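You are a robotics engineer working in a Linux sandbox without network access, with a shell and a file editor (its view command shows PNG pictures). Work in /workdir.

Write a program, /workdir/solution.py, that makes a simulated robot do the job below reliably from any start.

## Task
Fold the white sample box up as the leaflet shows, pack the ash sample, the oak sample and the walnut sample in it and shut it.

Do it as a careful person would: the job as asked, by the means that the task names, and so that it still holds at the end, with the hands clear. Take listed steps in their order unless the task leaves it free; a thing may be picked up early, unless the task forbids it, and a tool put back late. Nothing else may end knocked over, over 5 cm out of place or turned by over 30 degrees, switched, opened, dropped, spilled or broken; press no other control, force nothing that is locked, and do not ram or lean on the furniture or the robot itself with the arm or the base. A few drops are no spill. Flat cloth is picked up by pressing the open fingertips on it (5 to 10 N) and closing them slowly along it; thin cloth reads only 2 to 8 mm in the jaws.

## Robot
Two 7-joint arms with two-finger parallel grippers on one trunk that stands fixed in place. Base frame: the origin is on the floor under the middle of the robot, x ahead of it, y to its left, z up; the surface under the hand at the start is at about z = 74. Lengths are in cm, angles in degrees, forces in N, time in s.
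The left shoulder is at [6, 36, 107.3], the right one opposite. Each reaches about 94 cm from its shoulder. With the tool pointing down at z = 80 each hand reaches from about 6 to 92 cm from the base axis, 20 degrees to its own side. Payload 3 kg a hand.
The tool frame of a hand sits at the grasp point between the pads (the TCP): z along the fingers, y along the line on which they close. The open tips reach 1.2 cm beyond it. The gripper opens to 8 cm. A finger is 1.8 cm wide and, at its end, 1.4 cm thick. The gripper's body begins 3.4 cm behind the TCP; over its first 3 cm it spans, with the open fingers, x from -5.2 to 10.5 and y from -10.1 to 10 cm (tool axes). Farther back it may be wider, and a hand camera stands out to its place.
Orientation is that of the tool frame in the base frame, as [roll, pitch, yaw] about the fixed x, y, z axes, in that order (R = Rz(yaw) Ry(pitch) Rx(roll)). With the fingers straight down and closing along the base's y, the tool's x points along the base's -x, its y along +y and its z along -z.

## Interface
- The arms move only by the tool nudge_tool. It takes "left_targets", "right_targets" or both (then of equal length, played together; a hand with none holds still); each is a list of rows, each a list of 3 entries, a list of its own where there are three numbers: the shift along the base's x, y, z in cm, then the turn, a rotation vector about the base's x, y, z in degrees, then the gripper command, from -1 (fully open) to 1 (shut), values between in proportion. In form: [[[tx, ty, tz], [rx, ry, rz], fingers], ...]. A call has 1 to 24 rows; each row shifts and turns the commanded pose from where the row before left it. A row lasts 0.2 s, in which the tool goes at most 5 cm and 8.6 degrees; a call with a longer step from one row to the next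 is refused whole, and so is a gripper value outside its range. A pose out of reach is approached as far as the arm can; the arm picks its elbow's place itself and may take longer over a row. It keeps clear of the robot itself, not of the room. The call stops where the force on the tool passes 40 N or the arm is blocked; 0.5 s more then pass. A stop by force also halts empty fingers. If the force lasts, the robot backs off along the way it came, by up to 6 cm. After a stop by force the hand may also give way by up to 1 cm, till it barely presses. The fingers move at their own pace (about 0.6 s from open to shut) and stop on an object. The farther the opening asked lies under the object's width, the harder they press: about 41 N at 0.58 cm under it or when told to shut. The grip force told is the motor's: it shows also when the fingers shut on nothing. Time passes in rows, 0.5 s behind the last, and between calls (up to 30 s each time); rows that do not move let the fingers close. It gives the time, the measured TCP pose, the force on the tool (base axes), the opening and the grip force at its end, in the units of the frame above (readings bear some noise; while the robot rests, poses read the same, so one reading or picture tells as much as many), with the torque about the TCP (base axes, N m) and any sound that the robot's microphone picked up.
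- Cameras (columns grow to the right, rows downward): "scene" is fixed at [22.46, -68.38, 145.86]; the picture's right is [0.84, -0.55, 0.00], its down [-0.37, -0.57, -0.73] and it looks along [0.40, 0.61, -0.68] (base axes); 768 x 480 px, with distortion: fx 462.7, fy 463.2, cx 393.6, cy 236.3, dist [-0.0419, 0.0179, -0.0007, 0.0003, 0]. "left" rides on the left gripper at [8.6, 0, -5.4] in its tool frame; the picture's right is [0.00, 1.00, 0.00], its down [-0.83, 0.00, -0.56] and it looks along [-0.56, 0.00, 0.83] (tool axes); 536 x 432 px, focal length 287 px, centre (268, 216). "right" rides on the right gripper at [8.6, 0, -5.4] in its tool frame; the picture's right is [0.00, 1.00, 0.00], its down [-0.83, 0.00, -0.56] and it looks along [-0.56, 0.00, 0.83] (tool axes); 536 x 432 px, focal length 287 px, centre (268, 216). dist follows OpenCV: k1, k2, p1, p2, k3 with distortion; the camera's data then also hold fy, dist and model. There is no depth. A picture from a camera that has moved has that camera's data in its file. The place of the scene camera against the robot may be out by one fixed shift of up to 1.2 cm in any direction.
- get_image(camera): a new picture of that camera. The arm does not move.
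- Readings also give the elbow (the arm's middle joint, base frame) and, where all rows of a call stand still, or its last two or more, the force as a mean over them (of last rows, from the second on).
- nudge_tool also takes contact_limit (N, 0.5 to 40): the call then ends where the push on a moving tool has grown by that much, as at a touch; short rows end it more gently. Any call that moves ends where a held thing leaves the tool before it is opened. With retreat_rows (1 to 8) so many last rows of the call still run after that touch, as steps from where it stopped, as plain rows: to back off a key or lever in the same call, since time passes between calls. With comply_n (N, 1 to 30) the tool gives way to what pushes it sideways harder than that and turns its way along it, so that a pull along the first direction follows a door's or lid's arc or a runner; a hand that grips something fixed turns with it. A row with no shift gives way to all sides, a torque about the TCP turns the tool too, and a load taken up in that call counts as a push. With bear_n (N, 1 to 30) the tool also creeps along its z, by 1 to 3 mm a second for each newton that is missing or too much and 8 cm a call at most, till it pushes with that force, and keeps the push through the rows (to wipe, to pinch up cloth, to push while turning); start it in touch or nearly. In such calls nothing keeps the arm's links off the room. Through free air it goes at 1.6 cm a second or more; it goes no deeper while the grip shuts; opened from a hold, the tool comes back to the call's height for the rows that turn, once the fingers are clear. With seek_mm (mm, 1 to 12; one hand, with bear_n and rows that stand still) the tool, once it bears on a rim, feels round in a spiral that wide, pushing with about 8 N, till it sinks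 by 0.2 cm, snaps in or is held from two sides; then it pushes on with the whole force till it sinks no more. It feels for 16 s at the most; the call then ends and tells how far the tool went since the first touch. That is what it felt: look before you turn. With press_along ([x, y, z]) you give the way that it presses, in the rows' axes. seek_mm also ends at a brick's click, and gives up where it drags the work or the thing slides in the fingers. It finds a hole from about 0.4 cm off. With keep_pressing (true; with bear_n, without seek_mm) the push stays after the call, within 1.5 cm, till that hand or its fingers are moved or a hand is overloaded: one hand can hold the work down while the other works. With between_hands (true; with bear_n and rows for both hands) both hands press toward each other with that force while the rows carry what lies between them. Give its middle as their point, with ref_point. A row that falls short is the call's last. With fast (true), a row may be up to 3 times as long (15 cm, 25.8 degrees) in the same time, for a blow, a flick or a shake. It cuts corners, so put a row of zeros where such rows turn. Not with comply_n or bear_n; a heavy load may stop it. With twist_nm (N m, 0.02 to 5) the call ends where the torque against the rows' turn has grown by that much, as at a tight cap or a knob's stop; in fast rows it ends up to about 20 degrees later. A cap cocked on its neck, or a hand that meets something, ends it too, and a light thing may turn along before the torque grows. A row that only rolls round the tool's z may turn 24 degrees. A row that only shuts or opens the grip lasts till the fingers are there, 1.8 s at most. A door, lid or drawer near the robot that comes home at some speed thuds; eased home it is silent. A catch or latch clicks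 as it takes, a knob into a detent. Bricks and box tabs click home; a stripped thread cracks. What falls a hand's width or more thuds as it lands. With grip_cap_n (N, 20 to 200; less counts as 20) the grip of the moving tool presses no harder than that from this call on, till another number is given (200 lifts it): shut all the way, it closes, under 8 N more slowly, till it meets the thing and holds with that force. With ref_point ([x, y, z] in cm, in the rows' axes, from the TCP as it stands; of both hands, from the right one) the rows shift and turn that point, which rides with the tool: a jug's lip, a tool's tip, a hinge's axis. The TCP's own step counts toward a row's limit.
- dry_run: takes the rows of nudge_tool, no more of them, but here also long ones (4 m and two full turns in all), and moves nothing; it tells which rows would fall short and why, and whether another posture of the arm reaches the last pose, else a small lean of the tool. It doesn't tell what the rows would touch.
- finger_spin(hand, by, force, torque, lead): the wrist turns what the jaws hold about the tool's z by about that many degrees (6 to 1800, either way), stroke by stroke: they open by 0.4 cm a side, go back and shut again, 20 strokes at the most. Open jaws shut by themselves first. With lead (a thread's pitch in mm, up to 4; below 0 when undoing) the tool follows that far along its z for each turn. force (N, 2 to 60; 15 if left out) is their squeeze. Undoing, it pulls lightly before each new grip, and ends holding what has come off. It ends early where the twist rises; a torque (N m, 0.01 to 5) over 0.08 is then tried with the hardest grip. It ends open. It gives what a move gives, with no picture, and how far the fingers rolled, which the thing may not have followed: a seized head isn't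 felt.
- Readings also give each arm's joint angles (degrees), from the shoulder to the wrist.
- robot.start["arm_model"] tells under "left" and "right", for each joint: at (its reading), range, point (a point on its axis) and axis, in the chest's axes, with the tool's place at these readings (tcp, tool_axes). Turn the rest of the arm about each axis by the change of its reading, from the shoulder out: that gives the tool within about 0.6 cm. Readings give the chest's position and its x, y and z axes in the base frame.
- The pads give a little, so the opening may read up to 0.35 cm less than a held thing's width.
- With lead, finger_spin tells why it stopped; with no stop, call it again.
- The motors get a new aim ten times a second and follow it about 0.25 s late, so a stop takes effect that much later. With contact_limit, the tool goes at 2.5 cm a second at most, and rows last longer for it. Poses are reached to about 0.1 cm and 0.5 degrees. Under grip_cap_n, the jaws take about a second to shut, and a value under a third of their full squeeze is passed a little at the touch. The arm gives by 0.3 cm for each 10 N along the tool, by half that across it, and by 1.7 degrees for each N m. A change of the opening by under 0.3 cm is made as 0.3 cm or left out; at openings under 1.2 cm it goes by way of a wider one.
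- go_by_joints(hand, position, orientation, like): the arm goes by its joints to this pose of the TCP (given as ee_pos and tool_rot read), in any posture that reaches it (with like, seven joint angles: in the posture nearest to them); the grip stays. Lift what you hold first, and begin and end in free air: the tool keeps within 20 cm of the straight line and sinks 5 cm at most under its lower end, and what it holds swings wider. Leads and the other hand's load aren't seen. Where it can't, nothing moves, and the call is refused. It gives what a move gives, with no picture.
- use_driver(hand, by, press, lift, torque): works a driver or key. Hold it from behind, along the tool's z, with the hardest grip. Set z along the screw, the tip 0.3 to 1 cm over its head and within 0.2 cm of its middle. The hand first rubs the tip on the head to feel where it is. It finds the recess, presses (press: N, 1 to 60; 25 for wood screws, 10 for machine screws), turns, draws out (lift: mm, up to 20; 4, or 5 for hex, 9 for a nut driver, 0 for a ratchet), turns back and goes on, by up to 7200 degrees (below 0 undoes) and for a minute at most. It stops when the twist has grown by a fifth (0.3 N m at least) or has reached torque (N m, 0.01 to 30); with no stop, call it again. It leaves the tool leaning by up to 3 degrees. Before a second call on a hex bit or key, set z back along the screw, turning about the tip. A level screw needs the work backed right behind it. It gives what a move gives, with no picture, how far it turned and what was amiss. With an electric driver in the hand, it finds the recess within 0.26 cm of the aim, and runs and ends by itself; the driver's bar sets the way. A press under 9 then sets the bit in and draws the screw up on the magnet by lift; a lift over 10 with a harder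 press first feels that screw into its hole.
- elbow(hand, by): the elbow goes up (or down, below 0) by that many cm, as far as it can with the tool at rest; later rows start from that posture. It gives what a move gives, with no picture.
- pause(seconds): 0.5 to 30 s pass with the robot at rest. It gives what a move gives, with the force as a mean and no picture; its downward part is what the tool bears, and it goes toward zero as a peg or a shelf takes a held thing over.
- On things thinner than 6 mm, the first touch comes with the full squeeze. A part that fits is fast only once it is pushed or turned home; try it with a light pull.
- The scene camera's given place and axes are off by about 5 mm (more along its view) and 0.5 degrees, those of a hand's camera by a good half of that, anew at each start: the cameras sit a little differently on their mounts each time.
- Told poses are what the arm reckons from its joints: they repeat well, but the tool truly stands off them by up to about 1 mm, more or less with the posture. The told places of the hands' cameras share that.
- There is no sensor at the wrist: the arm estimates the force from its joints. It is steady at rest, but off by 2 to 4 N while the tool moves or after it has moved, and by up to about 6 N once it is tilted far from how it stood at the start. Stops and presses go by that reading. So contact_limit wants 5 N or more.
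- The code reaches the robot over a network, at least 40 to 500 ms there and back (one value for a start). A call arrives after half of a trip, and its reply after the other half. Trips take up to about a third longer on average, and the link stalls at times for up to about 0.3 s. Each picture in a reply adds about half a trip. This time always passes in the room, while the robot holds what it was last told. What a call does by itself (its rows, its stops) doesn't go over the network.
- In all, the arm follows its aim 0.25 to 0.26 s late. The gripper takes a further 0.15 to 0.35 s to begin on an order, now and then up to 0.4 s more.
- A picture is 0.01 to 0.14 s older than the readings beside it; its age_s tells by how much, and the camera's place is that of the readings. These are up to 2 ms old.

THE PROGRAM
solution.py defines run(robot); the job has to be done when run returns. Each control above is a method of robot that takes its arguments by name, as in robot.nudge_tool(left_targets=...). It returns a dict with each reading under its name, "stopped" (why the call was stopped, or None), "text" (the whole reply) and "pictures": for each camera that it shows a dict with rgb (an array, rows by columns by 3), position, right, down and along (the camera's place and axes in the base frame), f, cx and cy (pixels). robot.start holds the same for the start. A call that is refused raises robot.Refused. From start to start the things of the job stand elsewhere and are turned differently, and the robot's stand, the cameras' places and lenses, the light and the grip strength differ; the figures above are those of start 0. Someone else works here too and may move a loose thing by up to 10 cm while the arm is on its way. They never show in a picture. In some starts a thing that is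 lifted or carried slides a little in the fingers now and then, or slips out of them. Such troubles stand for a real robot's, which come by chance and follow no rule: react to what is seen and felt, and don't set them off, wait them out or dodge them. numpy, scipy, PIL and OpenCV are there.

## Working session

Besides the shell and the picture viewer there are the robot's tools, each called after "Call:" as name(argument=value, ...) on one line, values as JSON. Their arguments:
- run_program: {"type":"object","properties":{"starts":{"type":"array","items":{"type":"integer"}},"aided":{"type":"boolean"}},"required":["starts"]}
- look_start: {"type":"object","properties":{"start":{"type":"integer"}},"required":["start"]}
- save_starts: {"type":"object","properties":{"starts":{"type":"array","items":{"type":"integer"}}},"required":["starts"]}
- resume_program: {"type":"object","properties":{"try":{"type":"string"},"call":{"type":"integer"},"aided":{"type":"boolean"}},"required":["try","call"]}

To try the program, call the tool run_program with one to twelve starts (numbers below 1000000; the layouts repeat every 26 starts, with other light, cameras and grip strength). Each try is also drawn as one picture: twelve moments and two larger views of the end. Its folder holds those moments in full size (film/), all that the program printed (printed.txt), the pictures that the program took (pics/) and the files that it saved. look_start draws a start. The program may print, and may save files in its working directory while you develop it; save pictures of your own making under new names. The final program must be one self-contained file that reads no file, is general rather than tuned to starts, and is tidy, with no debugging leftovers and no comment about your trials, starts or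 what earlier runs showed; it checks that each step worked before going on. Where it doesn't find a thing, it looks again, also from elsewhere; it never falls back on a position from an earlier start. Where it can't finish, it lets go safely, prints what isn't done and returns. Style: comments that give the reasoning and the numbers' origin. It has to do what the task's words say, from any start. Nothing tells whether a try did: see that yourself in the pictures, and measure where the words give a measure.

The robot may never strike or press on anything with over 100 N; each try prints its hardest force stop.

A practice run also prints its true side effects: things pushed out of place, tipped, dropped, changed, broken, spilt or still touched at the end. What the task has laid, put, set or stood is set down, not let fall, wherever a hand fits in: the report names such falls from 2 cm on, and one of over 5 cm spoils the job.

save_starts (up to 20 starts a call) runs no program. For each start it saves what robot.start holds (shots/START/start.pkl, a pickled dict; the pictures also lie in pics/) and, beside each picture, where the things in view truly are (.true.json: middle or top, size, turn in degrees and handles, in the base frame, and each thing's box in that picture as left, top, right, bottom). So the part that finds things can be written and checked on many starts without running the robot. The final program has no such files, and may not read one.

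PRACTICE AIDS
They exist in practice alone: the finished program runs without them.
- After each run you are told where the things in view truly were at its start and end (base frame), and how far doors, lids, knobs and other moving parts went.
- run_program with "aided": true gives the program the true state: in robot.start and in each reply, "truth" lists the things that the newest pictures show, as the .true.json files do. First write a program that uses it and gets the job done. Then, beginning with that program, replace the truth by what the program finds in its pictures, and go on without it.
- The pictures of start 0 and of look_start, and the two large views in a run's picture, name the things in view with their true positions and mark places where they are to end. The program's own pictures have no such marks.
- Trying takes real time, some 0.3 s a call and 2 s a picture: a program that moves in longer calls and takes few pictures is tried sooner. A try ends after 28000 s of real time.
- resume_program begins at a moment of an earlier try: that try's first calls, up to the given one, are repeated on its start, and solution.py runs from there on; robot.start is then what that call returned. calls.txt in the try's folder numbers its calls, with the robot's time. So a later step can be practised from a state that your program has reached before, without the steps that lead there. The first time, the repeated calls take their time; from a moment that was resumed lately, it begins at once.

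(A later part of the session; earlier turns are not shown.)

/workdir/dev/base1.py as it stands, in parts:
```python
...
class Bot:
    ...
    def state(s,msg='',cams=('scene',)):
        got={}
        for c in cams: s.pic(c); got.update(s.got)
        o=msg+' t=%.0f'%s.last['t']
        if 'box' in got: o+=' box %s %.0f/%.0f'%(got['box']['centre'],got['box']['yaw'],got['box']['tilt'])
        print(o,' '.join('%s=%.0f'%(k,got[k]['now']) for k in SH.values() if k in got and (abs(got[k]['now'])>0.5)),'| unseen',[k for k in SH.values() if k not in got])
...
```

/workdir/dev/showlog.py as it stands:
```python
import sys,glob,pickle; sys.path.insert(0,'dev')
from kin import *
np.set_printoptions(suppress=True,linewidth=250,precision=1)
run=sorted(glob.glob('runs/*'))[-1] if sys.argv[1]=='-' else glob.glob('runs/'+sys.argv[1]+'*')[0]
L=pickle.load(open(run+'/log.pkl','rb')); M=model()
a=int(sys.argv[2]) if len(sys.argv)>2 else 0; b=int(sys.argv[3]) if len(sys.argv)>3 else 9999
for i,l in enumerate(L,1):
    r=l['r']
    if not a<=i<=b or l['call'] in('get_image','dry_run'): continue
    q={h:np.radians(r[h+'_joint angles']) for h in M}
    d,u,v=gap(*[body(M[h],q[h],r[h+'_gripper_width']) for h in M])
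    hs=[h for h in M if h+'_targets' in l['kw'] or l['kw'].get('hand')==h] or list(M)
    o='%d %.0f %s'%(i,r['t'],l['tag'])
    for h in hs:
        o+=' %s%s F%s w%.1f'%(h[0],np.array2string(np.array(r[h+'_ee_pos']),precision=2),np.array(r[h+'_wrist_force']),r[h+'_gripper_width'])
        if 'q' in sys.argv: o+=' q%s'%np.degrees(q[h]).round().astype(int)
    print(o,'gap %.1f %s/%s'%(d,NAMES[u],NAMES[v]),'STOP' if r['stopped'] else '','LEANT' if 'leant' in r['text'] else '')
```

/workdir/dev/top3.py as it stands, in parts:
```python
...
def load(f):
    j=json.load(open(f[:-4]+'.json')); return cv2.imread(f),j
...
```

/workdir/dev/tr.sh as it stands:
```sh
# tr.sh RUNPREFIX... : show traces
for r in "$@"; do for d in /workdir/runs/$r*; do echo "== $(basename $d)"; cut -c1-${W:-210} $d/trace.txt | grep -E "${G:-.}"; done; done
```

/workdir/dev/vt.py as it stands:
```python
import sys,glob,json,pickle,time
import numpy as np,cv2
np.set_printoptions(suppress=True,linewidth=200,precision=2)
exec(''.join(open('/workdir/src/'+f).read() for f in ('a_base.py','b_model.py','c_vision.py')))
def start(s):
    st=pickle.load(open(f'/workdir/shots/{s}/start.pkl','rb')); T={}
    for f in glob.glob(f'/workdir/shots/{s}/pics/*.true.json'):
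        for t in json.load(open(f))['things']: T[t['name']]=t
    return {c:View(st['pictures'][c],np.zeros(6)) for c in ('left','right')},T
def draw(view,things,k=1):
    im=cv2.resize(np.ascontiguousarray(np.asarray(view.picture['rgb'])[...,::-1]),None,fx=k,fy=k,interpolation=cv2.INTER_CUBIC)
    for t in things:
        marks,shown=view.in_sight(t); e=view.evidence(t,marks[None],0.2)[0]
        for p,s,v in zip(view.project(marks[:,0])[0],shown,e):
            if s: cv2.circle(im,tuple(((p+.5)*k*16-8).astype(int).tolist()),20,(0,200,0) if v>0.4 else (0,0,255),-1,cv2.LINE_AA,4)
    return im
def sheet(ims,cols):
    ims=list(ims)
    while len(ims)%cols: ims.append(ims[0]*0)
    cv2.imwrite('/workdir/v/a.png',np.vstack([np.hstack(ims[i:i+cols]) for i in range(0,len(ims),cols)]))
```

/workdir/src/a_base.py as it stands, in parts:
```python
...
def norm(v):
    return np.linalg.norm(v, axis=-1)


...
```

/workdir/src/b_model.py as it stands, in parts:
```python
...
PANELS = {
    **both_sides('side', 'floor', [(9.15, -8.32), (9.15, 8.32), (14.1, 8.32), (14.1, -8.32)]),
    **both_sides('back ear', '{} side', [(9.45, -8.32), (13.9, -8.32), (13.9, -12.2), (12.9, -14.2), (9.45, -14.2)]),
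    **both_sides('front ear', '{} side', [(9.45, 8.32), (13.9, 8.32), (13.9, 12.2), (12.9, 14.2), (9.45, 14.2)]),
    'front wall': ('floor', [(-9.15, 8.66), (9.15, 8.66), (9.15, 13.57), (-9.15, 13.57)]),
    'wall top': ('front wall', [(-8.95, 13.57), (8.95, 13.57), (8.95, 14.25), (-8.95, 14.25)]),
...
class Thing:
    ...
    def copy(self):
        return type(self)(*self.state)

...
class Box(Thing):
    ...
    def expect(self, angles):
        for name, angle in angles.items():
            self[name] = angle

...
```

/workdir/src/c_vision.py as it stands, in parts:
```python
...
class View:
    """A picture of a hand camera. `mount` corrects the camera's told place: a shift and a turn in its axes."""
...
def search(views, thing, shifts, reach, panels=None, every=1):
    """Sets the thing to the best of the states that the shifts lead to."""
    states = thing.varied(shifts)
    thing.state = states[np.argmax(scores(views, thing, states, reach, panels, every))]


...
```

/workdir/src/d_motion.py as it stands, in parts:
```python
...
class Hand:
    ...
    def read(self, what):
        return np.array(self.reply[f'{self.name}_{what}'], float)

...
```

Call:
run_program(starts=[0,1], aided=true)

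```text
start 0: the program ran to its end; ended at 848 s after 419 calls; force stops 1, the hardest at 40 N; side effects: none; picture: runs/041_start0/film.png
truly, at the start (base frame, cm): white sample box middle [65.9, -13.1, 74.1], turned 166.0 degrees; ash sample middle [54.9, 17.3, 74.8], turned -93.0 degrees; white sample box inside top [65.9, -13.2, 74.3], turned 166.0 degrees; oak sample middle [68.1, 15.6, 74.8], turned -70.0 degrees; walnut sample middle [89.3, 14.6, 74.8], turned -94.0 degrees; white sample box right back ear middle [51.9, -20.9, 74.1], turned to 0.0 degrees (shut 90.0, open 0.0); white sample box right lid wing middle [50.2, -31.8, 74.1], turned to 0.0 degrees (shut 90.0, open 0.0); white sample box right side middle [54.7, -10.2, 74.1], turned to 0.0 degrees (shut 90.0, open 0.0); white sample box back wall middle [63.2, -23.8, 74.1], turned to -0.0 degrees (shut 90.0, open 0.0); white sample box lid middle [60.5, -34.1, 74.1], turned to 0.0 degrees (shut 90.0, open 0.0); white sample box right front ear middle [57.5, 0.7, 74.1], turned to -0.0 degrees (shut 90.0, open 0.0); white sample box inner wall middle [70.1, 3.1, 74.1], turned to -0.0 degrees (shut 90.0, open 0.0); white sample box lid flap middle [58.0, -43.9, 74.1], turned to 0.0 degrees (shut 90.0, open 0.0); white sample box wall top middle [69.4, 0.4, 74.1], turned to -0.0 degrees (shut 90.0, open 0.0); white sample box left back ear middle [74.4, -26.7, 74.1], turned to 0.0 degrees (shut 90.0, open 0.0); white sample box left lid wing middle [70.7, -37.1, 74.1], turned to 0.0 degrees (shut 90.0, open 0.0)
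truly, at the end (base frame, cm): white sample box middle [54.3, -0.2, 74.2], turned 153.0 degrees; ash sample middle [54.7, 26.4, 74.8], turned -90.0 degrees; white sample box inside top [54.2, -0.4, 74.3], turned 153.0 degrees; walnut sample middle [72.7, 25.2, 74.8], turned -91.0 degrees; white sample box lid flap middle [39.6, -28.5, 74.1], turned to 0.0 degrees (shut 90.0, open 0.0); white sample box left lid wing middle [53.6, -24.7, 74.2], turned to 0.0 degrees (shut 90.0, open 0.0); white sample box lid middle [44.3, -19.5, 74.1], turned to 0.0 degrees (shut 90.0, open 0.0); white sample box right front ear middle [50.5, 14.4, 76.4], turned to -0.9 degrees (shut 90.0, open 0.0); white sample box left back ear middle [56.8, -11.0, 77.3], turned to 87.5 degrees (shut 90.0, open 0.0); white sample box right lid wing middle [34.7, -14.9, 74.1], turned to -0.0 degrees (shut 90.0, open 0.0); white sample box inner wall middle [62.0, 14.6, 74.1], turned to 0.2 degrees (shut 90.0, open 0.0); white sample box back wall middle [49.2, -10.1, 74.2], turned to -0.0 degrees (shut 90.0, open 0.0); white sample box wall top middle [60.7, 12.1, 74.2], turned to -0.2 degrees (shut 90.0, open 0.0); white sample box front wall middle [59.4, 9.7, 74.2], turned to 0.0 degrees (shut 90.0, open 0.0); white sample box right back ear middle [43.8, -4.2, 77.5], turned to 88.2 degrees (shut 90.0, open 0.0); white sample box right side middle [45.4, 4.4, 76.4], turned to 67.9 degrees (shut 90.0, open 0.0)
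truly, parts that move: white sample box right back ear turns from 90 (shut) to 0 (open) degrees: 0 at the start, -3.5 to 149.4 on the way, 88.2 at the end; white sample box right lid wing turns from 90 (shut) to 0 (open) degrees: 0 at the start, 0 to 0 on the way, -0 at the end; white sample box right side turns from 90 (shut) to 0 (open) degrees: 0 at the start, 0 to 136.9 on the way, 67.9 at the end; white sample box back wall turns from 90 (shut) to 0 (open) degrees: -0 at the start, -1.5 to 0.1 on the way, -0 at the end; white sample box lid turns from 90 (shut) to 0 (open) degrees: 0 at the start, -0.5 to 0.2 on the way, 0 at the end; white sample box right front ear turns from 90 (shut) to 0 (open) degrees: -0 at the start, -3.4 to 2.2 on the way, -0.9 at the end; white sample box inner wall turns from 90 (shut) to 0 (open) degrees: -0 at the start, -0 to 0.2 on the way, 0.2 at the end; white sample box lid flap turns from 90 (shut) to 0 (open) degrees: 0 at the start, 0 to 0 on the way, 0 at the end
Gave up at: folding the near back ear. Not done: fold ears, fold front, fold lid rims, raise back, pack, shut

start 1: the program ran to its end; ended at 306 s after 190 calls; force stops 0; side effects: none; picture: runs/041_start1/film.png
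truly, at the start (base frame, cm): white sample box middle [66.2, -1.2, 74.1], turned 133.0 degrees; ash sample middle [46.1, 34.1, 74.8], turned -84.0 degrees; white sample box inside top [66.1, -1.3, 74.3], turned 133.0 degrees; oak sample middle [53.5, 22.4, 74.8], turned -17.0 degrees; walnut sample middle [83.2, 24.0, 74.8], turned 80.0 degrees; white sample box right lid wing middle [42.9, -8.4, 74.1], turned to 0.0 degrees (shut 90.0, open 0.0); white sample box right back ear middle [50.2, -0.2, 74.1], turned to 0.0 degrees (shut 90.0, open 0.0); white sample box lid middle [50.3, -16.0, 74.1], turned to 0.0 degrees (shut 90.0, open 0.0); white sample box back wall middle [58.1, -8.8, 74.1], turned to -0.0 degrees (shut 90.0, open 0.0); white sample box lid flap middle [42.9, -22.9, 74.1], turned to 0.0 degrees (shut 90.0, open 0.0); white sample box right side middle [58.3, 7.3, 74.1], turned to 0.0 degrees (shut 90.0, open 0.0); white sample box left lid wing middle [57.3, -24.0, 74.1], turned to 0.0 degrees (shut 90.0, open 0.0); white sample box right front ear middle [66.6, 14.9, 74.1], turned to -0.0 degrees (shut 90.0, open 0.0); white sample box left back ear middle [66.0, -17.3, 74.1], turned to 0.0 degrees (shut 90.0, open 0.0); white sample box left side middle [74.2, -9.7, 74.1], turned to 0.0 degrees (shut 90.0, open 0.0); white sample box front wall middle [74.4, 6.4, 74.1], turned to -0.0 degrees (shut 90.0, open 0.0)
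truly, at the end (base frame, cm): white sample box middle [58.1, -8.0, 74.2], turned 158.0 degrees; ash sample middle [46.1, 34.1, 74.8], turned -84.0 degrees; white sample box inside top [58.0, -8.1, 74.3], turned 158.0 degrees; oak sample middle [56.0, 23.1, 74.8], turned 0.0 degrees; walnut sample middle [65.4, 25.8, 74.8], turned 68.0 degrees; white sample box lid flap middle [46.3, -37.6, 74.2], turned to 0.0 degrees (shut 90.0, open 0.0); white sample box lid middle [50.1, -28.2, 74.2], turned to 0.0 degrees (shut 90.0, open 0.0); white sample box left lid wing middle [59.8, -32.4, 74.1], turned to 0.0 degrees (shut 90.0, open 0.0); white sample box right lid wing middle [40.1, -24.5, 74.2], turned to 0.0 degrees (shut 90.0, open 0.0); white sample box back wall middle [54.0, -18.3, 74.2], turned to -0.0 degrees (shut 90.0, open 0.0); white sample box left back ear middle [64.8, -22.6, 74.2], turned to 0.0 degrees (shut 90.0, open 0.0); white sample box right back ear middle [43.2, -14.0, 74.2], turned to 0.0 degrees (shut 90.0, open 0.0); white sample box right front ear middle [51.5, 6.8, 74.2], turned to 0.2 degrees (shut 90.0, open 0.0); white sample box left side middle [68.9, -12.3, 74.1], turned to 0.0 degrees (shut 90.0, open 0.0); white sample box right side middle [47.3, -3.7, 74.2], turned to -0.0 degrees (shut 90.0, open 0.0); white sample box inner wall middle [64.3, 7.5, 74.2], turned to -0.0 degrees (shut 90.0, open 0.0)
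truly, parts that move: white sample box right lid wing turns from 90 (shut) to 0 (open) degrees: 0 at the start, 0 to 0 on the way, 0 at the end; white sample box right back ear turns from 90 (shut) to 0 (open) degrees: 0 at the start, 0 to 0 on the way, 0 at the end; white sample box lid turns from 90 (shut) to 0 (open) degrees: 0 at the start, 0 to 0 on the way, 0 at the end; white sample box back wall turns from 90 (shut) to 0 (open) degrees: -0 at the start, -0 to -0 on the way, -0 at the end; white sample box lid flap turns from 90 (shut) to 0 (open) degrees: 0 at the start, 0 to 0 on the way, 0 at the end; white sample box right side turns from 90 (shut) to 0 (open) degrees: 0 at the start, 0 to 0 on the way, -0 at the end; white sample box left lid wing turns from 90 (shut) to 0 (open) degrees: 0 at the start, 0 to 0 on the way, 0 at the end; white sample box right front ear turns from 90 (shut) to 0 (open) degrees: -0 at the start, -0 to 0.2 on the way, 0.2 at the end
Gave up at: moving the blank within reach. Not done: place blank, calibrate, fold sides, fold ears, fold front, fold lid rims, raise back, pack, shut
```

```bash
cd /workdir; sh dev/tr.sh 041
```

```text
== 041_start0
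[0 0s] ## survey
[15 17s] box [ 66.1 -13.1 -14.9] [ 65.9 -13.1 -14. ] edge 48.7 obstacles 3355 [ 86.1 -45.8] [99.3  6.2]
[15 17s] ## clear_table
[20 29s] samples [54.8 17.8 86.9] fit 1.00 a err [-0.1  0.5 -0.1]; [ 68.   16.2 109.9] fit 0.95 o err [-0.1  0.6 -0.1] cpu 0.9
[23 33s] samples [ 68.1  16.2 110. ] fit 0.98 o err [-0.   0.6  0. ]; [89.4 15.2 85.7] fit 0.93 w err [ 0.1  0.6 -0.3] cpu 0.9
[26 38s] samples [55.  17.3 87. ] fit 1.00 a err [0.1 0.  0. ] cpu 0.4
[38 56s] samples [54.7 26.9 90. ] fit 1.00 a err [-0.   0.5 -0. ]; [ 68.   16.2 109.9] fit 0.95 o err [-0.1  0.6 -0.1] cpu 0.9
[41 61s] samples [89.4 15.1 85.8] fit 1.00 w err [ 0.1  0.5 -0.2]; [ 68.1  16.1 110. ] fit 0.98 o err [-0.   0.5  0. ] cpu 1.0
[44 65s] samples [ 68.3  15.7 110. ] fit 1.00 o err [ 0.2  0.1 -0. ] cpu 0.4
[57 85s] samples [54.6 27.  90.1] fit 1.00 a err [-0.1  0.6  0.1]; [62.8 26.9 90.2] fit 0.93 o err [-0.1  0.6  0.2] cpu 0.9
[60 89s] samples [62.8 26.9 90.2] fit 1.00 o err [-0.1  0.6  0.2]; [89.4 15.2 85.7] fit 0.93 w err [ 0.1  0.6 -0.3] cpu 1.0
[70 112s] samples [54.6 26.9 89.9] fit 1.00 a err [-0.1  0.5 -0.1]; [62.8 26.9 90.3] fit 0.95 o err [-0.1  0.6  0.3]; [78.  18.4 85.8] fit 0.93 w err [-0.   0.7 -1.2] cpu 0.9
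[73 117s] samples  cpu 0.3
[77 124s] samples [54.6 26.9 90.2] fit 1.00 a err [-0.1  0.5  0.2]; [62.8 26.9 90.2] fit 1.00 o err [-0.1  0.6  0.2]; [78.  18.4 85.8] fit 0.93 w err [-0.   0.7 -1.2] cpu 0.9
[80 130s] samples  cpu 0.3
[84 138s] samples [54.7 26.9 90. ] fit 1.00 a err [-0.   0.5 -0. ]; [62.9 26.9 90.2] fit 0.97 o err [-0.   0.6  0.2]; [78.  18.4 85.7] fit 0.97 w err [ 0.   0.7 -1.3] cpu 0.8
[87 143s] samples [78.2 17.7 87. ] fit 0.80 w err [ 0.2  0.  -0. ] cpu 0.3
[92 153s]   ! clear_table>move_one>bring>carry:895 stopped in row 8 (left hand): the held thing left the tool; the commanded pose is now the measured one
[97 160s] samples [54.6 26.9 90.1] fit 1.00 a err [-0.1  0.5  0.1]; [72.6 25.9 88.7] fit 0.97 w err [-0.1  0.7 -0.3]; [62.8 26.9 90.1] fit 0.93 o err [-0.1  0.6  0.1] cpu 0.9
[99 164s] ## place_blank
[103 168s] fit ok ag 0.91 [ 66.1 -13.1 -14.9] err [ 0.18  0.   -0.39]  cpu 0.1
[114 194s] fit ok ag 0.91 [ 59.6 -12.8  -2.7] err [ 0.12  0.02 -0.31]  cpu 0.1
[125 214s] fit ok ag 0.92 [60.2 -3.4 -3.2] err [ 0.14 -0.02 -0.5 ]  cpu 0.1
[141 243s] fit ok ag 0.92 [59.3 -3.5 -0.9] err [ 0.12  0.03 -0.36]  cpu 0.1
[141 243s] ## calibrate
[159 268s] box [59.1 -3.3  0.1] [59.2 -3.5 -0.5] mounts [-0.32  0.05  0.24  0.36 -0.11 -0.63] [-0.05  0.3  -0.08  0.45  0.55 -0.85]
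[159 268s] ## fold_sides
[168 287s] fit ok ag 1.00 [59.2 -3.2  0.1] err [-0.11  0.3   0.54] FS=-1/0(1.00)  cpu 0.1
[207 359s] fit ok ag 1.00 [58.4 -3.4 -4.7] err [-0.03  0.21  0.63] FS=-1/0(1.00)  cpu 0.2
[229 399s] fit ok ag 1.00 [58.2 -3.3 -5.8] err [-0.06  0.25  0.62] FS=20/31(1.00)  cpu 0.2
[245 428s]   ! fold_sides>fold>lift>lift>back_off:684 stopped in row 2 (left hand): the force on the tool passed its limit at 40 N (the readings are from after the stop); the commanded pose is now the mea
[258 454s] fit FAIL ag 0.00 [58.2 -3.3 -5.8] err [ 4.64 -3.35 23.41] FS=20/33(0.00)  cpu 0.6
[261 456s] fit ok ag 0.66 [ 53.4   0.  -28.6] err [-0.16  0.02  0.44] FS=32/33(0.50)  cpu 0.6
[270 472s] fit ok ag 0.73 [ 53.7   0.2 -28.6] err [0.06 0.31 0.51] NS=-1/0(1.00)  cpu 0.1
[291 515s] fit ok ag 0.56 [ 54.3   0.1 -26.7] err [-0.05  0.27  0.76] NS=36/29(0.45)  cpu 0.2
[300 529s] fit ok ag 0.73 [ 54.2   0.1 -26.8] err [0.02 0.28 0.76] FS=22/34(1.00) ~NS=36/29  cpu 0.2
[311 561s] fit ok ag 0.48 [ 54.2   0.1 -27.3] err [0.05 0.22 0.53] FS=83/83(0.39) ~NS=36/29  cpu 0.2
[322 592s] fit ok ag 0.40 [ 54.4   0.1 -26.6] err [0.02 0.25 0.59] NS=82/81(0.41)  cpu 0.2
[322 592s] ## fold_ears
[332 618s] fit ok ag 0.34 [ 54.3   0.  -27. ] err [0.04 0.23 0.41] FS=121/77(0.03) FBE=-0/88(0.40)  cpu 0.2
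[342 644s] fit ok ag 0.43 [ 54.3   0.  -27. ] err [0.04 0.22 0.4 ] FS=74/74(0.43) FBE=83/88(0.42)  cpu 0.2
[352 671s] fit ok ag 0.36 [ 54.5   0.  -27. ] err [0.16 0.2  0.39] NS=124/75(0.04) NBE=-0/86(0.40) ~FBE=83/88  cpu 0.2
[362 698s] fit ok ag 0.37 [ 54.5  -0.  -27. ] err [0.16 0.19 0.33] NS=123/72(0.03) NBE=-0/88(0.40) ~FBE=83/88  cpu 0.2
[372 726s] fit ok ag 0.38 [ 54.5  -0.  -27. ] err [0.16 0.18 0.35] NS=122/71(0.04) NBE=-0/88(0.40) ~FBE=83/88  cpu 0.2
[382 754s] fit ok ag 0.38 [ 54.4  -0.  -27. ] err [0.15 0.17 0.35] NS=121/71(0.04) NBE=0/88(0.40) ~FBE=83/88  cpu 0.2
[392 781s] fit ok ag 0.39 [ 54.5  -0.  -27. ] err [0.15 0.17 0.31] NS=127/70(0.03) NBE=-1/88(0.47) ~FBE=83/88  cpu 0.2
[402 808s] fit ok ag 0.38 [ 54.5  -0.  -27. ] err [0.15 0.18 0.36] NS=125/69(0.04) NBE=-0/88(0.47) ~FBE=83/88  cpu 0.2
[412 836s] fit ok ag 0.40 [ 54.5  -0.  -27. ] err [0.16 0.18 0.33] NS=123/68(0.04) NBE=-0/88(0.47) ~FBE=83/88  cpu 0.2
[419 848s] ## end
== 041_start1
[0 0s] ## survey
[15 17s] box [ 66.2  -1.6 -47.3] [ 66.2  -1.2 -47. ] edge 38.7 obstacles 4700 [ 85.7 -65. ] [99.3 15. ]
[15 17s] ## clear_table
[20 28s] samples [46.  34.  96.1] fit 1.00 a err [-0.1 -0.1  0.1]; [ 53.3  22.4 162.7] fit 0.95 o err [-0.2 -0.  -0.3] cpu 0.9
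[23 32s] samples [83.  23.9 79.8] fit 1.00 w err [-0.2 -0.1 -0.2] cpu 0.9
[26 36s] samples [ 53.3  22.4 162.7] fit 1.00 o err [-0.2  0.  -0.3] cpu 0.4
[39 55s] samples [56.2 23.   0.1] fit 1.00 o err [-0.2  0.   0.1]; [46.  34.  96.1] fit 1.00 a err [-0.1 -0.1  0.1] cpu 0.8
[42 59s] samples [83.  23.9 79.9] fit 0.97 w err [-0.2 -0.1 -0.1] cpu 0.9
[45 65s] samples [83.3 24.  80.6] fit 0.87 w err [ 0.1 -0.   0.6] cpu 0.4
[58 87s] samples [56.2 23.   0.1] fit 1.00 o err [-0.2  0.   0.1]; [46. 34. 96.] fit 1.00 a err [-0.1 -0.1  0. ]; [67.4 24.8 89.6] fit 0.92 w err [-0.3 -0.7 -0.4] cpu 0.8
[60 92s] ## place_blank
[64 96s] fit ok ag 0.91 [ 66.2  -1.6 -47.3] err [-0.05 -0.39 -0.29]  cpu 0.1
[82 135s] fit ok ag 0.93 [ 58.   -8.3 -21.9] err [-0.14 -0.31 -0.15]  cpu 0.1
[82 135s] REFUSED go_by_joints place_blank>push_blank>go>swing:603 it found no way there; nothing moved
[84 142s]   ! place_blank>push_blank>go:618 right hand out of reach, approached as far as the arm can: row 5 (row 5: joint 4 at its end (1 is at the shoulder); short by 0.8 cm and 0.0 degrees)
[85 143s]   ! place_blank>overlook>go>rise:592 right hand out of reach, approached as far as the arm can: row 1 (row 1: joint 4 at its end (1 is at the shoulder); short by 3.3 cm and 0.0 degrees)
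[88 146s] fit ok ag 0.92 [ 58.   -8.3 -21.9] err [-0.13 -0.32 -0.14]  cpu 0.1
[88 146s] REFUSED go_by_joints place_blank>push_blank>go>swing:603 it found no way there; nothing moved
[90 153s]   ! place_blank>push_blank>go:618 right hand out of reach, approached as far as the arm can: row 5 (row 5: joint 4 at its end (1 is at the shoulder); short by 0.7 cm and 0.0 degrees)
[91 154s]   ! place_blank>overlook>go>rise:592 right hand out of reach, approached as far as the arm can: row 1 (row 1: joint 4 at its end (1 is at the shoulder); short by 3.3 cm and 0.0 degrees)
[94 158s] fit ok ag 0.92 [ 57.9  -8.3 -21.9] err [-0.18 -0.35 -0.14]  cpu 0.1
[94 158s] REFUSED go_by_joints place_blank>push_blank>go>swing:603 it found no way there; nothing moved
[96 164s]   ! place_blank>push_blank>go:618 right hand out of reach, approached as far as the arm can: row 5 (row 5: joint 4 at its end (1 is at the shoulder); short by 0.8 cm and 0.0 degrees)
[97 165s]   ! place_blank>overlook>go>rise:592 right hand out of reach, approached as far as the arm can: row 1 (row 1: joint 4 at its end (1 is at the shoulder); short by 3.5 cm and 0.0 degrees)
[100 168s] fit ok ag 0.93 [ 58.   -8.3 -21.9] err [-0.14 -0.34 -0.14]  cpu 0.1
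[100 168s] REFUSED go_by_joints place_blank>push_blank>go>swing:603 it found no way there; nothing moved
[102 175s]   ! place_blank>push_blank>go:618 right hand out of reach, approached as far as the arm can: row 5 (row 5: joint 4 at its end (1 is at the shoulder); short by 0.8 cm and 0.0 degrees)
[103 176s]   ! place_blank>overlook>go>rise:592 right hand out of reach, approached as far as the arm can: row 1 (row 1: joint 4 at its end (1 is at the shoulder); short by 3.5 cm and 0.0 degrees)
[106 180s] fit ok ag 0.93 [ 58.   -8.3 -21.9] err [-0.15 -0.32 -0.14]  cpu 0.1
[106 180s] REFUSED go_by_joints place_blank>push_blank>go>swing:603 it found no way there; nothing moved
[108 186s]   ! place_blank>push_blank>go:618 right hand out of reach, approached as far as the arm can: row 5 (row 5: the arm would meet the robot's body; short by 0.7 cm and 0.0 degrees)
[109 187s]   ! place_blank>overlook>go>rise:592 right hand out of reach, approached as far as the arm can: row 1 (row 1: joint 4 at its end (1 is at the shoulder); short by 3.5 cm and 0.0 degrees)
[112 191s] fit ok ag 0.93 [ 57.9  -8.3 -21.9] err [-0.17 -0.34 -0.15]  cpu 0.1
[112 191s] REFUSED go_by_joints place_blank>push_blank>go>swing:603 it found no way there; nothing moved
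[114 197s]   ! place_blank>push_blank>go:618 right hand out of reach, approached as far as the arm can: row 5 (row 5: joint 4 at its end (1 is at the shoulder); short by 0.8 cm and 0.0 degrees)
[115 198s]   ! place_blank>overlook>go>rise:592 right hand out of reach, approached as far as the arm can: row 1 (row 1: joint 4 at its end (1 is at the shoulder); short by 3.5 cm and 0.0 degrees)
[118 201s] fit ok ag 0.93 [ 58.   -8.3 -21.9] err [-0.14 -0.33 -0.14]  cpu 0.1
[118 201s] REFUSED go_by_joints place_blank>push_blank>go>swing:603 it found no way there; nothing moved
[120 208s]   ! place_blank>push_blank>go:618 right hand out of reach, approached as far as the arm can: row 5 (row 5: joint 4 at its end (1 is at the shoulder); short by 0.7 cm and 0.0 degrees)
[121 209s]   ! place_blank>overlook>go>rise:592 right hand out of reach, approached as far as the arm can: row 1 (row 1: joint 4 at its end (1 is at the shoulder); short by 3.3 cm and 0.0 degrees)
[124 213s] fit ok ag 0.93 [ 57.9  -8.3 -21.9] err [-0.17 -0.35 -0.14]  cpu 0.1
[124 213s] REFUSED go_by_joints place_blank>push_blank>go>swing:603 it found no way there; nothing moved
[126 219s]   ! place_blank>push_blank>go:618 right hand out of reach, approached as far as the arm can: row 5 (row 5: joint 4 at its end (1 is at the shoulder); short by 0.8 cm and 0.0 degrees)
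[130 225s] fit ok ag 0.92 [ 58.   -8.3 -21.9] err [-0.14 -0.33 -0.15]  cpu 0.1
[130 225s] REFUSED go_by_joints place_blank>push_blank>go>swing:603 it found no way there; nothing moved
[132 232s]   ! place_blank>push_blank>go:618 right hand out of reach, approached as far as the arm can: row 5 (row 5: joint 4 at its end (1 is at the shoulder); short by 0.8 cm and 0.0 degrees)
[133 232s]   ! place_blank>overlook>go>rise:592 right hand out of reach, approached as far as the arm can: row 1 (row 1: joint 4 at its end (1 is at the shoulder); short by 3.5 cm and 0.0 degrees)
[136 236s] fit ok ag 0.92 [ 57.9  -8.4 -21.8] err [-0.24 -0.41 -0.1 ]  cpu 0.1
[136 236s] REFUSED go_by_joints place_blank>push_blank>go>swing:603 it found no way there; nothing moved
[138 242s]   ! place_blank>push_blank>go:618 right hand out of reach, approached as far as the arm can: row 5 (row 5: joint 4 at its end (1 is at the shoulder); short by 0.8 cm and 0.0 degrees)
[139 244s]   ! place_blank>overlook>go>rise:592 right hand out of reach, approached as far as the arm can: row 1 (row 1: joint 4 at its end (1 is at the shoulder); short by 3.3 cm and 0.0 degrees)
[142 247s] fit ok ag 0.92 [ 57.9  -8.3 -21.9] err [-0.15 -0.33 -0.14]  cpu 0.1
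[142 247s] REFUSED go_by_joints place_blank>push_blank>go>swing:603 it found no way there; nothing moved
[144 254s]   ! place_blank>push_blank>go:618 right hand out of reach, approached as far as the arm can: row 5 (row 5: joint 4 at its end (1 is at the shoulder); short by 0.8 cm and 0.0 degrees)
[145 254s]   ! place_blank>overlook>go>rise:592 right hand out of reach, approached as far as the arm can: row 1 (row 1: joint 4 at its end (1 is at the shoulder); short by 3.5 cm and 0.0 degrees)
[148 258s] fit ok ag 0.92 [ 58.   -8.3 -21.9] err [-0.15 -0.31 -0.15]  cpu 0.2
[148 258s] REFUSED go_by_joints place_blank>push_blank>go>swing:603 it found no way there; nothing moved
[150 265s]   ! place_blank>push_blank>go:618 right hand out of reach, approached as far as the arm can: row 5 (row 5: joint 4 at its end (1 is at the shoulder); short by 0.8 cm and 0.0 degrees)
[151 265s]   ! place_blank>overlook>go>rise:592 right hand out of reach, approached as far as the arm can: row 1 (row 1: joint 4 at its end (1 is at the shoulder); short by 3.5 cm and 0.0 degrees)
[154 269s] fit ok ag 0.93 [ 58.   -8.3 -21.9] err [-0.13 -0.33 -0.15]  cpu 0.1
[154 269s] REFUSED go_by_joints place_blank>push_blank>go>swing:603 it found no way there; nothing moved
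[156 276s]   ! place_blank>push_blank>go:618 right hand out of reach, approached as far as the arm can: row 5 (row 5: joint 4 at its end (1 is at the shoulder); short by 0.7 cm and 0.0 degrees)
[157 276s]   ! place_blank>overlook>go>rise:592 right hand out of reach, approached as far as the arm can: row 1 (row 1: joint 4 at its end (1 is at the shoulder); short by 3.5 cm and 0.0 degrees)
[160 280s] fit ok ag 0.92 [ 57.9  -8.3 -21.9] err [-0.15 -0.34 -0.14]  cpu 0.1
[160 280s] REFUSED go_by_joints place_blank>push_blank>go>swing:603 it found no way there; nothing moved
[162 286s]   ! place_blank>push_blank>go:618 right hand out of reach, approached as far as the arm can: row 5 (row 5: joint 4 at its end (1 is at the shoulder); short by 0.7 cm and 0.0 degrees)
[163 287s]   ! place_blank>overlook>go>rise:592 right hand out of reach, approached as far as the arm can: row 1 (row 1: joint 4 at its end (1 is at the shoulder); short by 3.3 cm and 0.0 degrees)
[166 291s] fit ok ag 0.93 [ 57.9  -8.4 -21.9] err [-0.16 -0.35 -0.14]  cpu 0.1
[166 291s] REFUSED go_by_joints place_blank>push_blank>go>swing:603 it found no way there; nothing moved
[168 297s]   ! place_blank>push_blank>go:618 right hand out of reach, approached as far as the arm can: row 5 (row 5: joint 4 at its end (1 is at the shoulder); short by 0.8 cm and 0.0 degrees)
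[169 298s]   ! place_blank>overlook>go>rise:592 right hand out of reach, approached as far as the arm can: row 1 (row 1: joint 4 at its end (1 is at the shoulder); short by 3.5 cm and 0.0 degrees)
[172 302s] fit ok ag 0.93 [ 57.9  -8.3 -21.9] err [-0.16 -0.33 -0.15]  cpu 0.1
[175 306s] ## end
```

```bash
cd /workdir && cat > dev/fits.py <<'E'
"""exec-able: fits(run) -> recorded fits with their pictures"""
exec(open('/workdir/dev/vt.py').read())
def pic(d,call):
    f=glob.glob(f'{d}/pics/{call:03d}_*.png')[0]; j=json.load(open(f[:-4]+'.json')); j={k:np.array(v) if isinstance(v,list) else v for k,v in j.items()}
    j['rgb']=cv2.imread(f)[...,::-1]; j['hand']=f.split('_')[-1][:-4]; return j
def fits(run):
    o=[]
    for d in sorted(glob.glob('/workdir/runs/'+run+'*')):
        S=pickle.load(open(d+'/state.pkl','rb')); L=pickle.load(open(d+'/log.pkl','rb'))
        files=sorted(glob.glob(d+'/pics/*.json'),key=lambda f:int(f.split('/')[-1].split('_')[0])); pos=np.array([json.load(open(f))['position'] for f in files])
        last={}
        for f in S['fits']:
            c=np.flatnonzero(norm(pos-f['pic']['position'])<0.02); n=[int(files[i].split('/')[-1].split('_')[0]) for i in c]; n=min((k for k in n if k>=f['call']),default=n[-1])
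            p=pic(d,n); p.update(f['pic']); f['view']=View(p,f['mount']); f['run']=d.split('/')[-1]
            last.update({k:t['now'] for k,t in f['truth'].items() if k in PANELS})
            if f['true_box'] is not None: f['true']=Box(*f['true_box']); f['true'].state[3:]=f['after'][3:]; f['true'].expect(last)
            o.append(f)
    return o
E
python3 - <<'E'
exec(open('/workdir/dev/fits.py').read())
F=fits('041_start0'); print([f['call'] for f in F])
ims=[]
for f in F:
    if f['call'] in (168,229,291,322,332,352):
        b=f['true'].copy(); b.state[:3]=f['after'][:3]; ims.append(draw(f['view'],[b],1.4)[:420])
sheet(ims,2)
E
python3 dev/showlog.py 041_start0 165 262 | cut -c1-150 | head -0; python3 - <<'E'
import pickle,numpy as np
np.set_printoptions(suppress=True,linewidth=200,precision=2)
L=pickle.load(open('/workdir/runs/041_start0/log.pkl','rb'))
for i,l in enumerate(L,1):
    r=l['r']
    if (169<=i<=204 or 208<=i<=224 or 236<=i<=246) and 'right_ee_pos' in r and 'go' not in l['tag'].split('>')[-1] and 'rise' not in l['tag']:
        print(i,l['tag'].split('>')[-1],l['kw'].get('bear_n',''),np.array(r['right_ee_pos']),np.array(r['right_wrist_force']).round(0),'L',np.array(r['left_wrist_force']).round(0),np.array(r['left_wrist_torque']).round(1),'S' if r['stopped'] else '')
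E
```

```text
[103, 114, 125, 141, 168, 207, 229, 258, 261, 270, 291, 300, 311, 322, 332, 342, 352, 362, 372, 382, 392, 402, 412]
169 wait:580  [ 59.   -15.27  94.23] [ 1.  1. -1.] L [-7.  5. 26.] [0.3 0.3 0.2] 
170 swing:603  [ 69.89 -12.14  87.04] [0. 1. 0.] L [-4.  3. 25.] [0.3 0.3 0.1] 
173 touch_down:662  [69.97 -8.15 75.66] [-1.  2. -0.] L [-4.  3. 25.] [0.3 0.3 0.1] S
174 touch_down:664  [69.94 -8.15 75.62] [-1.  2.  0.] L [-4.  3. 25.] [0.3 0.3 0.1] 
177 back_off:684  [69.83 -8.09 76.83] [ 0.  1. -3.] L [-7.  2. 26.] [ 0.4  0.4 -0.4] 
179 touch_down:662  [69.82 -8.12 75.63] [-0.  2. -1.] L [-6.  1. 26.] [ 0.4  0.4 -0.4] S
180 touch_down:664  [69.93 -8.1  75.64] [-1.  2.  1.] L [-7.  2. 26.] [ 0.4  0.3 -0.4] 
183 back_off:684  [69.85 -8.11 76.81] [-1.  1. -1.] L [-8.  1. 26.] [ 0.3  0.4 -0.4] 
185 touch_down:662  [69.92 -8.13 75.67] [-1.  0. -0.] L [-7.  1. 26.] [ 0.3  0.4 -0.4] S
186 touch_down:664  [69.91 -8.13 75.64] [-1.  0.  3.] L [-6.  0. 26.] [ 0.3  0.4 -0.3] 
189 back_off:684  [69.95 -8.14 76.71] [ 0.  0. -0.] L [-8.  1. 26.] [ 0.2  0.4 -0.4] 
191 touch_down:662  [69.96 -8.14 75.65] [0. 1. 1.] L [-7.  1. 25.] [ 0.2  0.4 -0.4] S
192 touch_down:664  [69.96 -8.14 75.65] [0. 1. 2.] L [-7.  1. 25.] [ 0.2  0.4 -0.4] 
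195 back_off:684  [69.97 -8.14 76.8 ] [ 0.  2. -1.] L [-8.  2. 26.] [ 0.2  0.4 -0.4] 
197 touch_down:662  [69.98 -8.14 75.64] [0. 2. 2.] L [-7.  2. 26.] [ 0.2  0.4 -0.4] S
198 touch_down:664  [69.97 -8.15 75.64] [1. 2. 2.] L [-7.  2. 26.] [ 0.2  0.4 -0.4] 
202 fold:713  [66.19 -8.12 79.28] [ 0.  1. -1.] L [-7.  2. 26.] [ 0.2  0.4 -0.3] 
203 fold:715  [69.24 -8.09 77.44] [-1.  1.  0.] L [-6.  1. 25.] [ 0.2  0.4 -0.3] 
208 wait:580  [ 59.21 -15.26  94.24] [ 1.  2. -0.] L [-5.  0. 25.] [ 0.2  0.4 -0.2] 
209 swing:603  [ 68.65 -13.19  87.  ] [ 0.  1. -0.] L [-6.  0. 26.] [ 0.2  0.4 -0.2] 
212 touch_down:662  [68.8  -9.24 75.65] [-3. -2.  1.] L [-5.  0. 25.] [ 0.2  0.4 -0.2] S
213 touch_down:664  [68.76 -9.24 75.64] [ 1.  0. -1.] L [-5.  0. 25.] [ 0.2  0.4 -0.2] 
217 back_off:684  [68.11 -8.85 77.89] [ 1.  1. -2.] L [-9.  2. 27.] [ 0.3  0.4 -0.6] 
219 touch_down:662  [68.2  -8.85 75.71] [ 1.  0. -1.] L [-7.  2. 26.] [ 0.3  0.4 -0.5] S
220 touch_down:664  [68.18 -8.84 75.68] [1. 0. 2.] L [-7.  1. 26.] [ 0.3  0.4 -0.5] 
224 fold:713  [65.02 -8.8  79.32] [7. 3. 1.] L [-7.  1. 26.] [ 0.2  0.4 -0.5] 
238 back_off:684  [68.3  -9.27 76.83] [ 1.  2. -0.] L [-4. -1. 24.] [ 0.2  0.5 -0.2] 
240 touch_down:662  [68.31 -9.25 75.66] [ 1.  1. -1.] L [-4. -0. 25.] [ 0.2  0.4 -0.2] S
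241 touch_down:664  [68.33 -9.28 75.64] [0. 2. 0.] L [-5.  2. 27.] [ 0.3  0.5 -0.2] 
245 back_off:684  [62.55 -8.99 77.4 ] [ 1.  2. -3.] L [-0.  1.  2.] [-0.   0.2 -0. ] S
246 swing:603  [ 68.5  -13.43  78.09] [ 0.  2. -1.] L [-1.  1.  3.] [0.  0.1 0. ] Exception ignored on flushing sys.stdout:
BrokenPipeError: [Errno 32] Broken pipe
```

View /workdir/v/a.png

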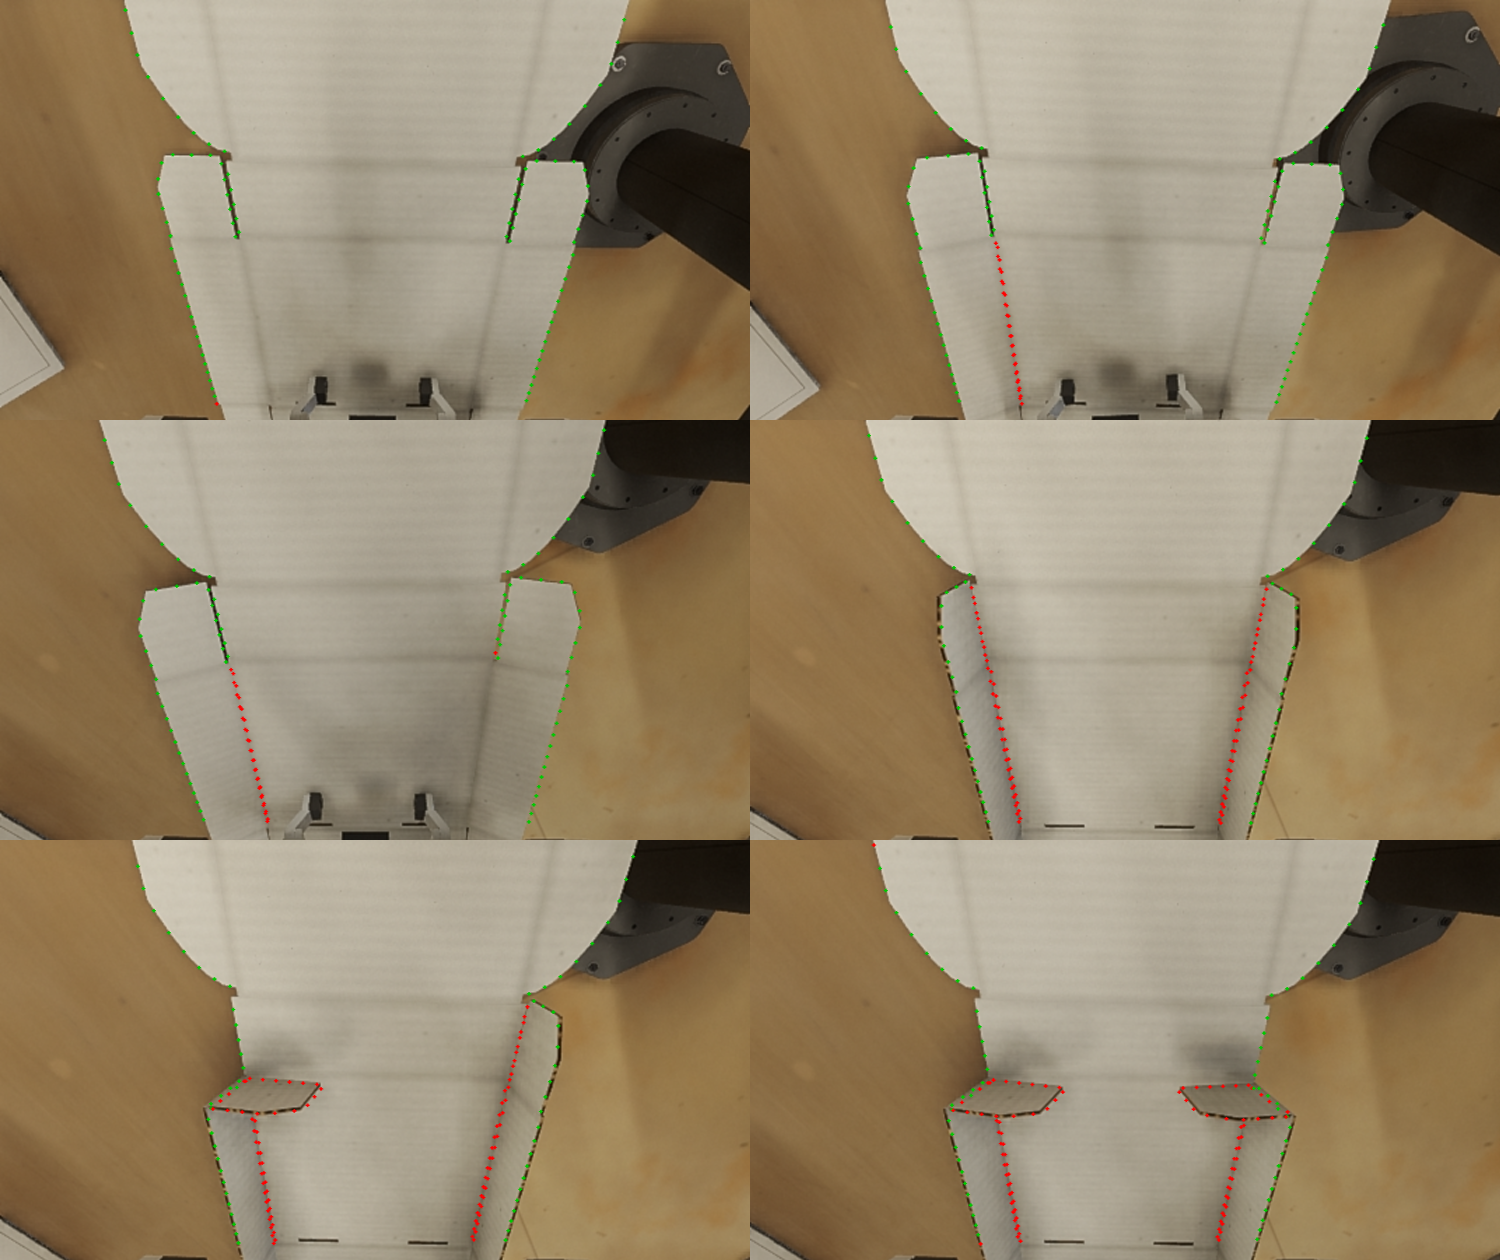

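```bash
cd /workdir && cat > dev/calls.py <<'E'
"""calls.py RUN a b [regex on tag]"""
import pickle,numpy as np,sys,glob,re
np.set_printoptions(suppress=True,linewidth=200,precision=2)
d=glob.glob('/workdir/runs/'+sys.argv[1]+'*')[0]; L=pickle.load(open(d+'/log.pkl','rb')); base=pickle.load(open(d+'/state.pkl','rb'))['base']
for i,l in enumerate(L,1+base):
    r=l['r']; t=l['tag'].split('>')[-1]
    if int(sys.argv[2])<=i<=int(sys.argv[3]) and 'right_ee_pos' in r and re.search(sys.argv[4] if len(sys.argv)>4 else '.',t):
        h='left' if 'left_targets' in l['kw'] or l['kw'].get('hand')=='left' else 'right'; o='right' if h=='left' else 'left'
        print(i,'%.0f'%r['t'],t,l['kw'].get('bear_n',''),h[0],np.array(r[h+'_ee_pos']),np.array(r[h+'_wrist_force']).round(0),'w%.2f'%r[h+'_gripper_width'],o[0],np.array(r[o+'_wrist_force']).round(0),r[o+'_wrist_torque'][2],'STOP' if r['stopped'] else '',*([np.array(r[h+'_joint angles']).round()] if 'q' in sys.argv else []))
E
python3 dev/calls.py 041_start0 165 290 'prise'; python3 dev/calls.py 041_start0 160 165 'hold'
```

```text
175 300 prise:671 16 r [68.82 -8.52 75.81] [15. -1. -1.] w8.01 l [-7.  3. 26.] -0.51 
176 302 prise:677 16 r [65.62 -8.16 76.82] [ 2.  1. -0.] w7.94 l [-7.  2. 26.] -0.45 
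181 310 prise:671 17 r [68.57 -8.31 75.66] [15.  0. -2.] w8.01 l [-8.  2. 27.] -0.51 
182 312 prise:677 17 r [65.36 -8.15 76.8 ] [ 1.  2. -1.] w7.94 l [-8.  1. 26.] -0.41 
187 321 prise:671 18 r [68.31 -8.36 75.65] [16. -1. -1.] w8.01 l [-8.  2. 26.] -0.54 
188 323 prise:677 18 r [65.61 -8.11 76.75] [ 0.  1. -1.] w7.94 l [-8.  1. 25.] -0.43 
193 330 prise:671 19 r [67.94 -8.35 75.77] [16.  0.  0.] w8.01 l [-9.  2. 25.] -0.53 
194 333 prise:677 19 r [64.95 -8.16 76.82] [ 2.  0. -1.] w7.94 l [-8.  2. 26.] -0.46 
199 340 prise:671 10 r [68.31 -8.15 75.66] [2. 0. 2.] w7.96 l [-8.  2. 26.] -0.37 
200 344 prise:677 10 r [65.47 -8.15 77.62] [ 1. -0.  0.] w7.94 l [-7.  2. 26.] -0.33 
201 346 prise:677 10 r [62.08 -8.15 79.19] [ 2.  1. -1.] w7.94 l [-7.  1. 25.] -0.29 
214 372 prise:671 16 r [67.77 -9.39 75.7 ] [14. -1. -1.] w8.01 l [-7.  1. 26.] -0.58 
215 374 prise:677 16 r [67.47 -9.48 76.85] [16. -2. -4.] w8.01 l [-9.  2. 27.] -0.64 
216 377 prise:677 16 r [66.94 -9.43 78.09] [14. -2. -0.] w8.01 l [-9.  2. 27.] -0.63 
221 383 prise:671 10 r [67.68 -8.84 75.83] [11.  3.  1.] w8.01 l [-7.  1. 26.] -0.52 
222 387 prise:677 10 r [67.   -8.78 77.66] [ 7.  3. -3.] w8.01 l [-7.  1. 26.] -0.52 
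223 389 prise:677 10 r [65.72 -8.84 79.26] [ 4.  1. -0.] w8.01 l [-7.  1. 26.] -0.51 
236 413 prise:671 16 r [65.58 -9.23 75.66] [ 5. -1. -0.] w8.01 l [-5. -0. 25.] -0.25 
237 415 prise:677 16 r [63.48 -9.03 76.68] [ 6.  3. -5.] w8.01 l [-5. -0. 25.] -0.26 
242 423 prise:671 17 r [64.98 -8.98 75.64] [3. 2. 1.] w7.99 l [-5.  2. 27.] -0.22 
243 425 prise:677 17 r [63.66 -9.23 76.22] [ 14.  -2. -16.] w8.01 l [-10.  -0.  28.] -0.69 
244 427 prise:677 17 r [62.42 -9.01 77.63] [ 13.  -4. -11.] w8.01 l [-12.   0.  26.] -0.45 
250 435 prise:671 10 r [65.22 -9.04 75.98] [ 1.  2. -2.] w7.94 l [-1. -1. -0.] 0.03 
251 439 prise:677 10 r [60.23 -8.53 77.97] [ 1.  1. -1.] w7.96 l [-2. -0.  0.] -0.02 
252 441 prise:677 10 r [57.86 -8.26 79.59] [ 2. -0.  1.] w7.94 l [-1. -0. -0.] 0.02 
277 486 prise:671 16 r [42.88  0.37 74.99] [-14.   6.   0.] w8.01 l [ 2. -2. 25.] 0.54 
278 489 prise:677 16 r [43.16  0.15 76.1 ] [-15.   5.  -3.] w8.01 l [ 5. -2. 26.] 0.49 
279 491 prise:677 16 r [43.61 -0.08 77.35] [-14.   2.  -0.] w8.01 l [ 6. -2. 25.] 0.44 
283 498 prise:671 10 r [43.45  0.39 74.96] [-9.  6.  1.] w8.01 l [ 5. -2. 26.] 0.4 
284 502 prise:677 10 r [44.12  0.01 76.87] [-5.  5. -2.] w8.01 l [ 5. -2. 26.] 0.43 
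285 504 prise:677 10 r [45.6  -0.77 78.45] [-2.  4. -2.] w8.01 l [ 4. -2. 26.] 0.44 
164 282 hold:1040  l [59.08  1.56 75.77] [-1. -0.  2.] w7.99 r [-0.  0. -0.] 0.05 STOP
165 284 hold:1041 26 l [59.09  1.55 75.73] [-7.  5. 26.] w7.99 r [-1.  0. -0.] 0.06 
```

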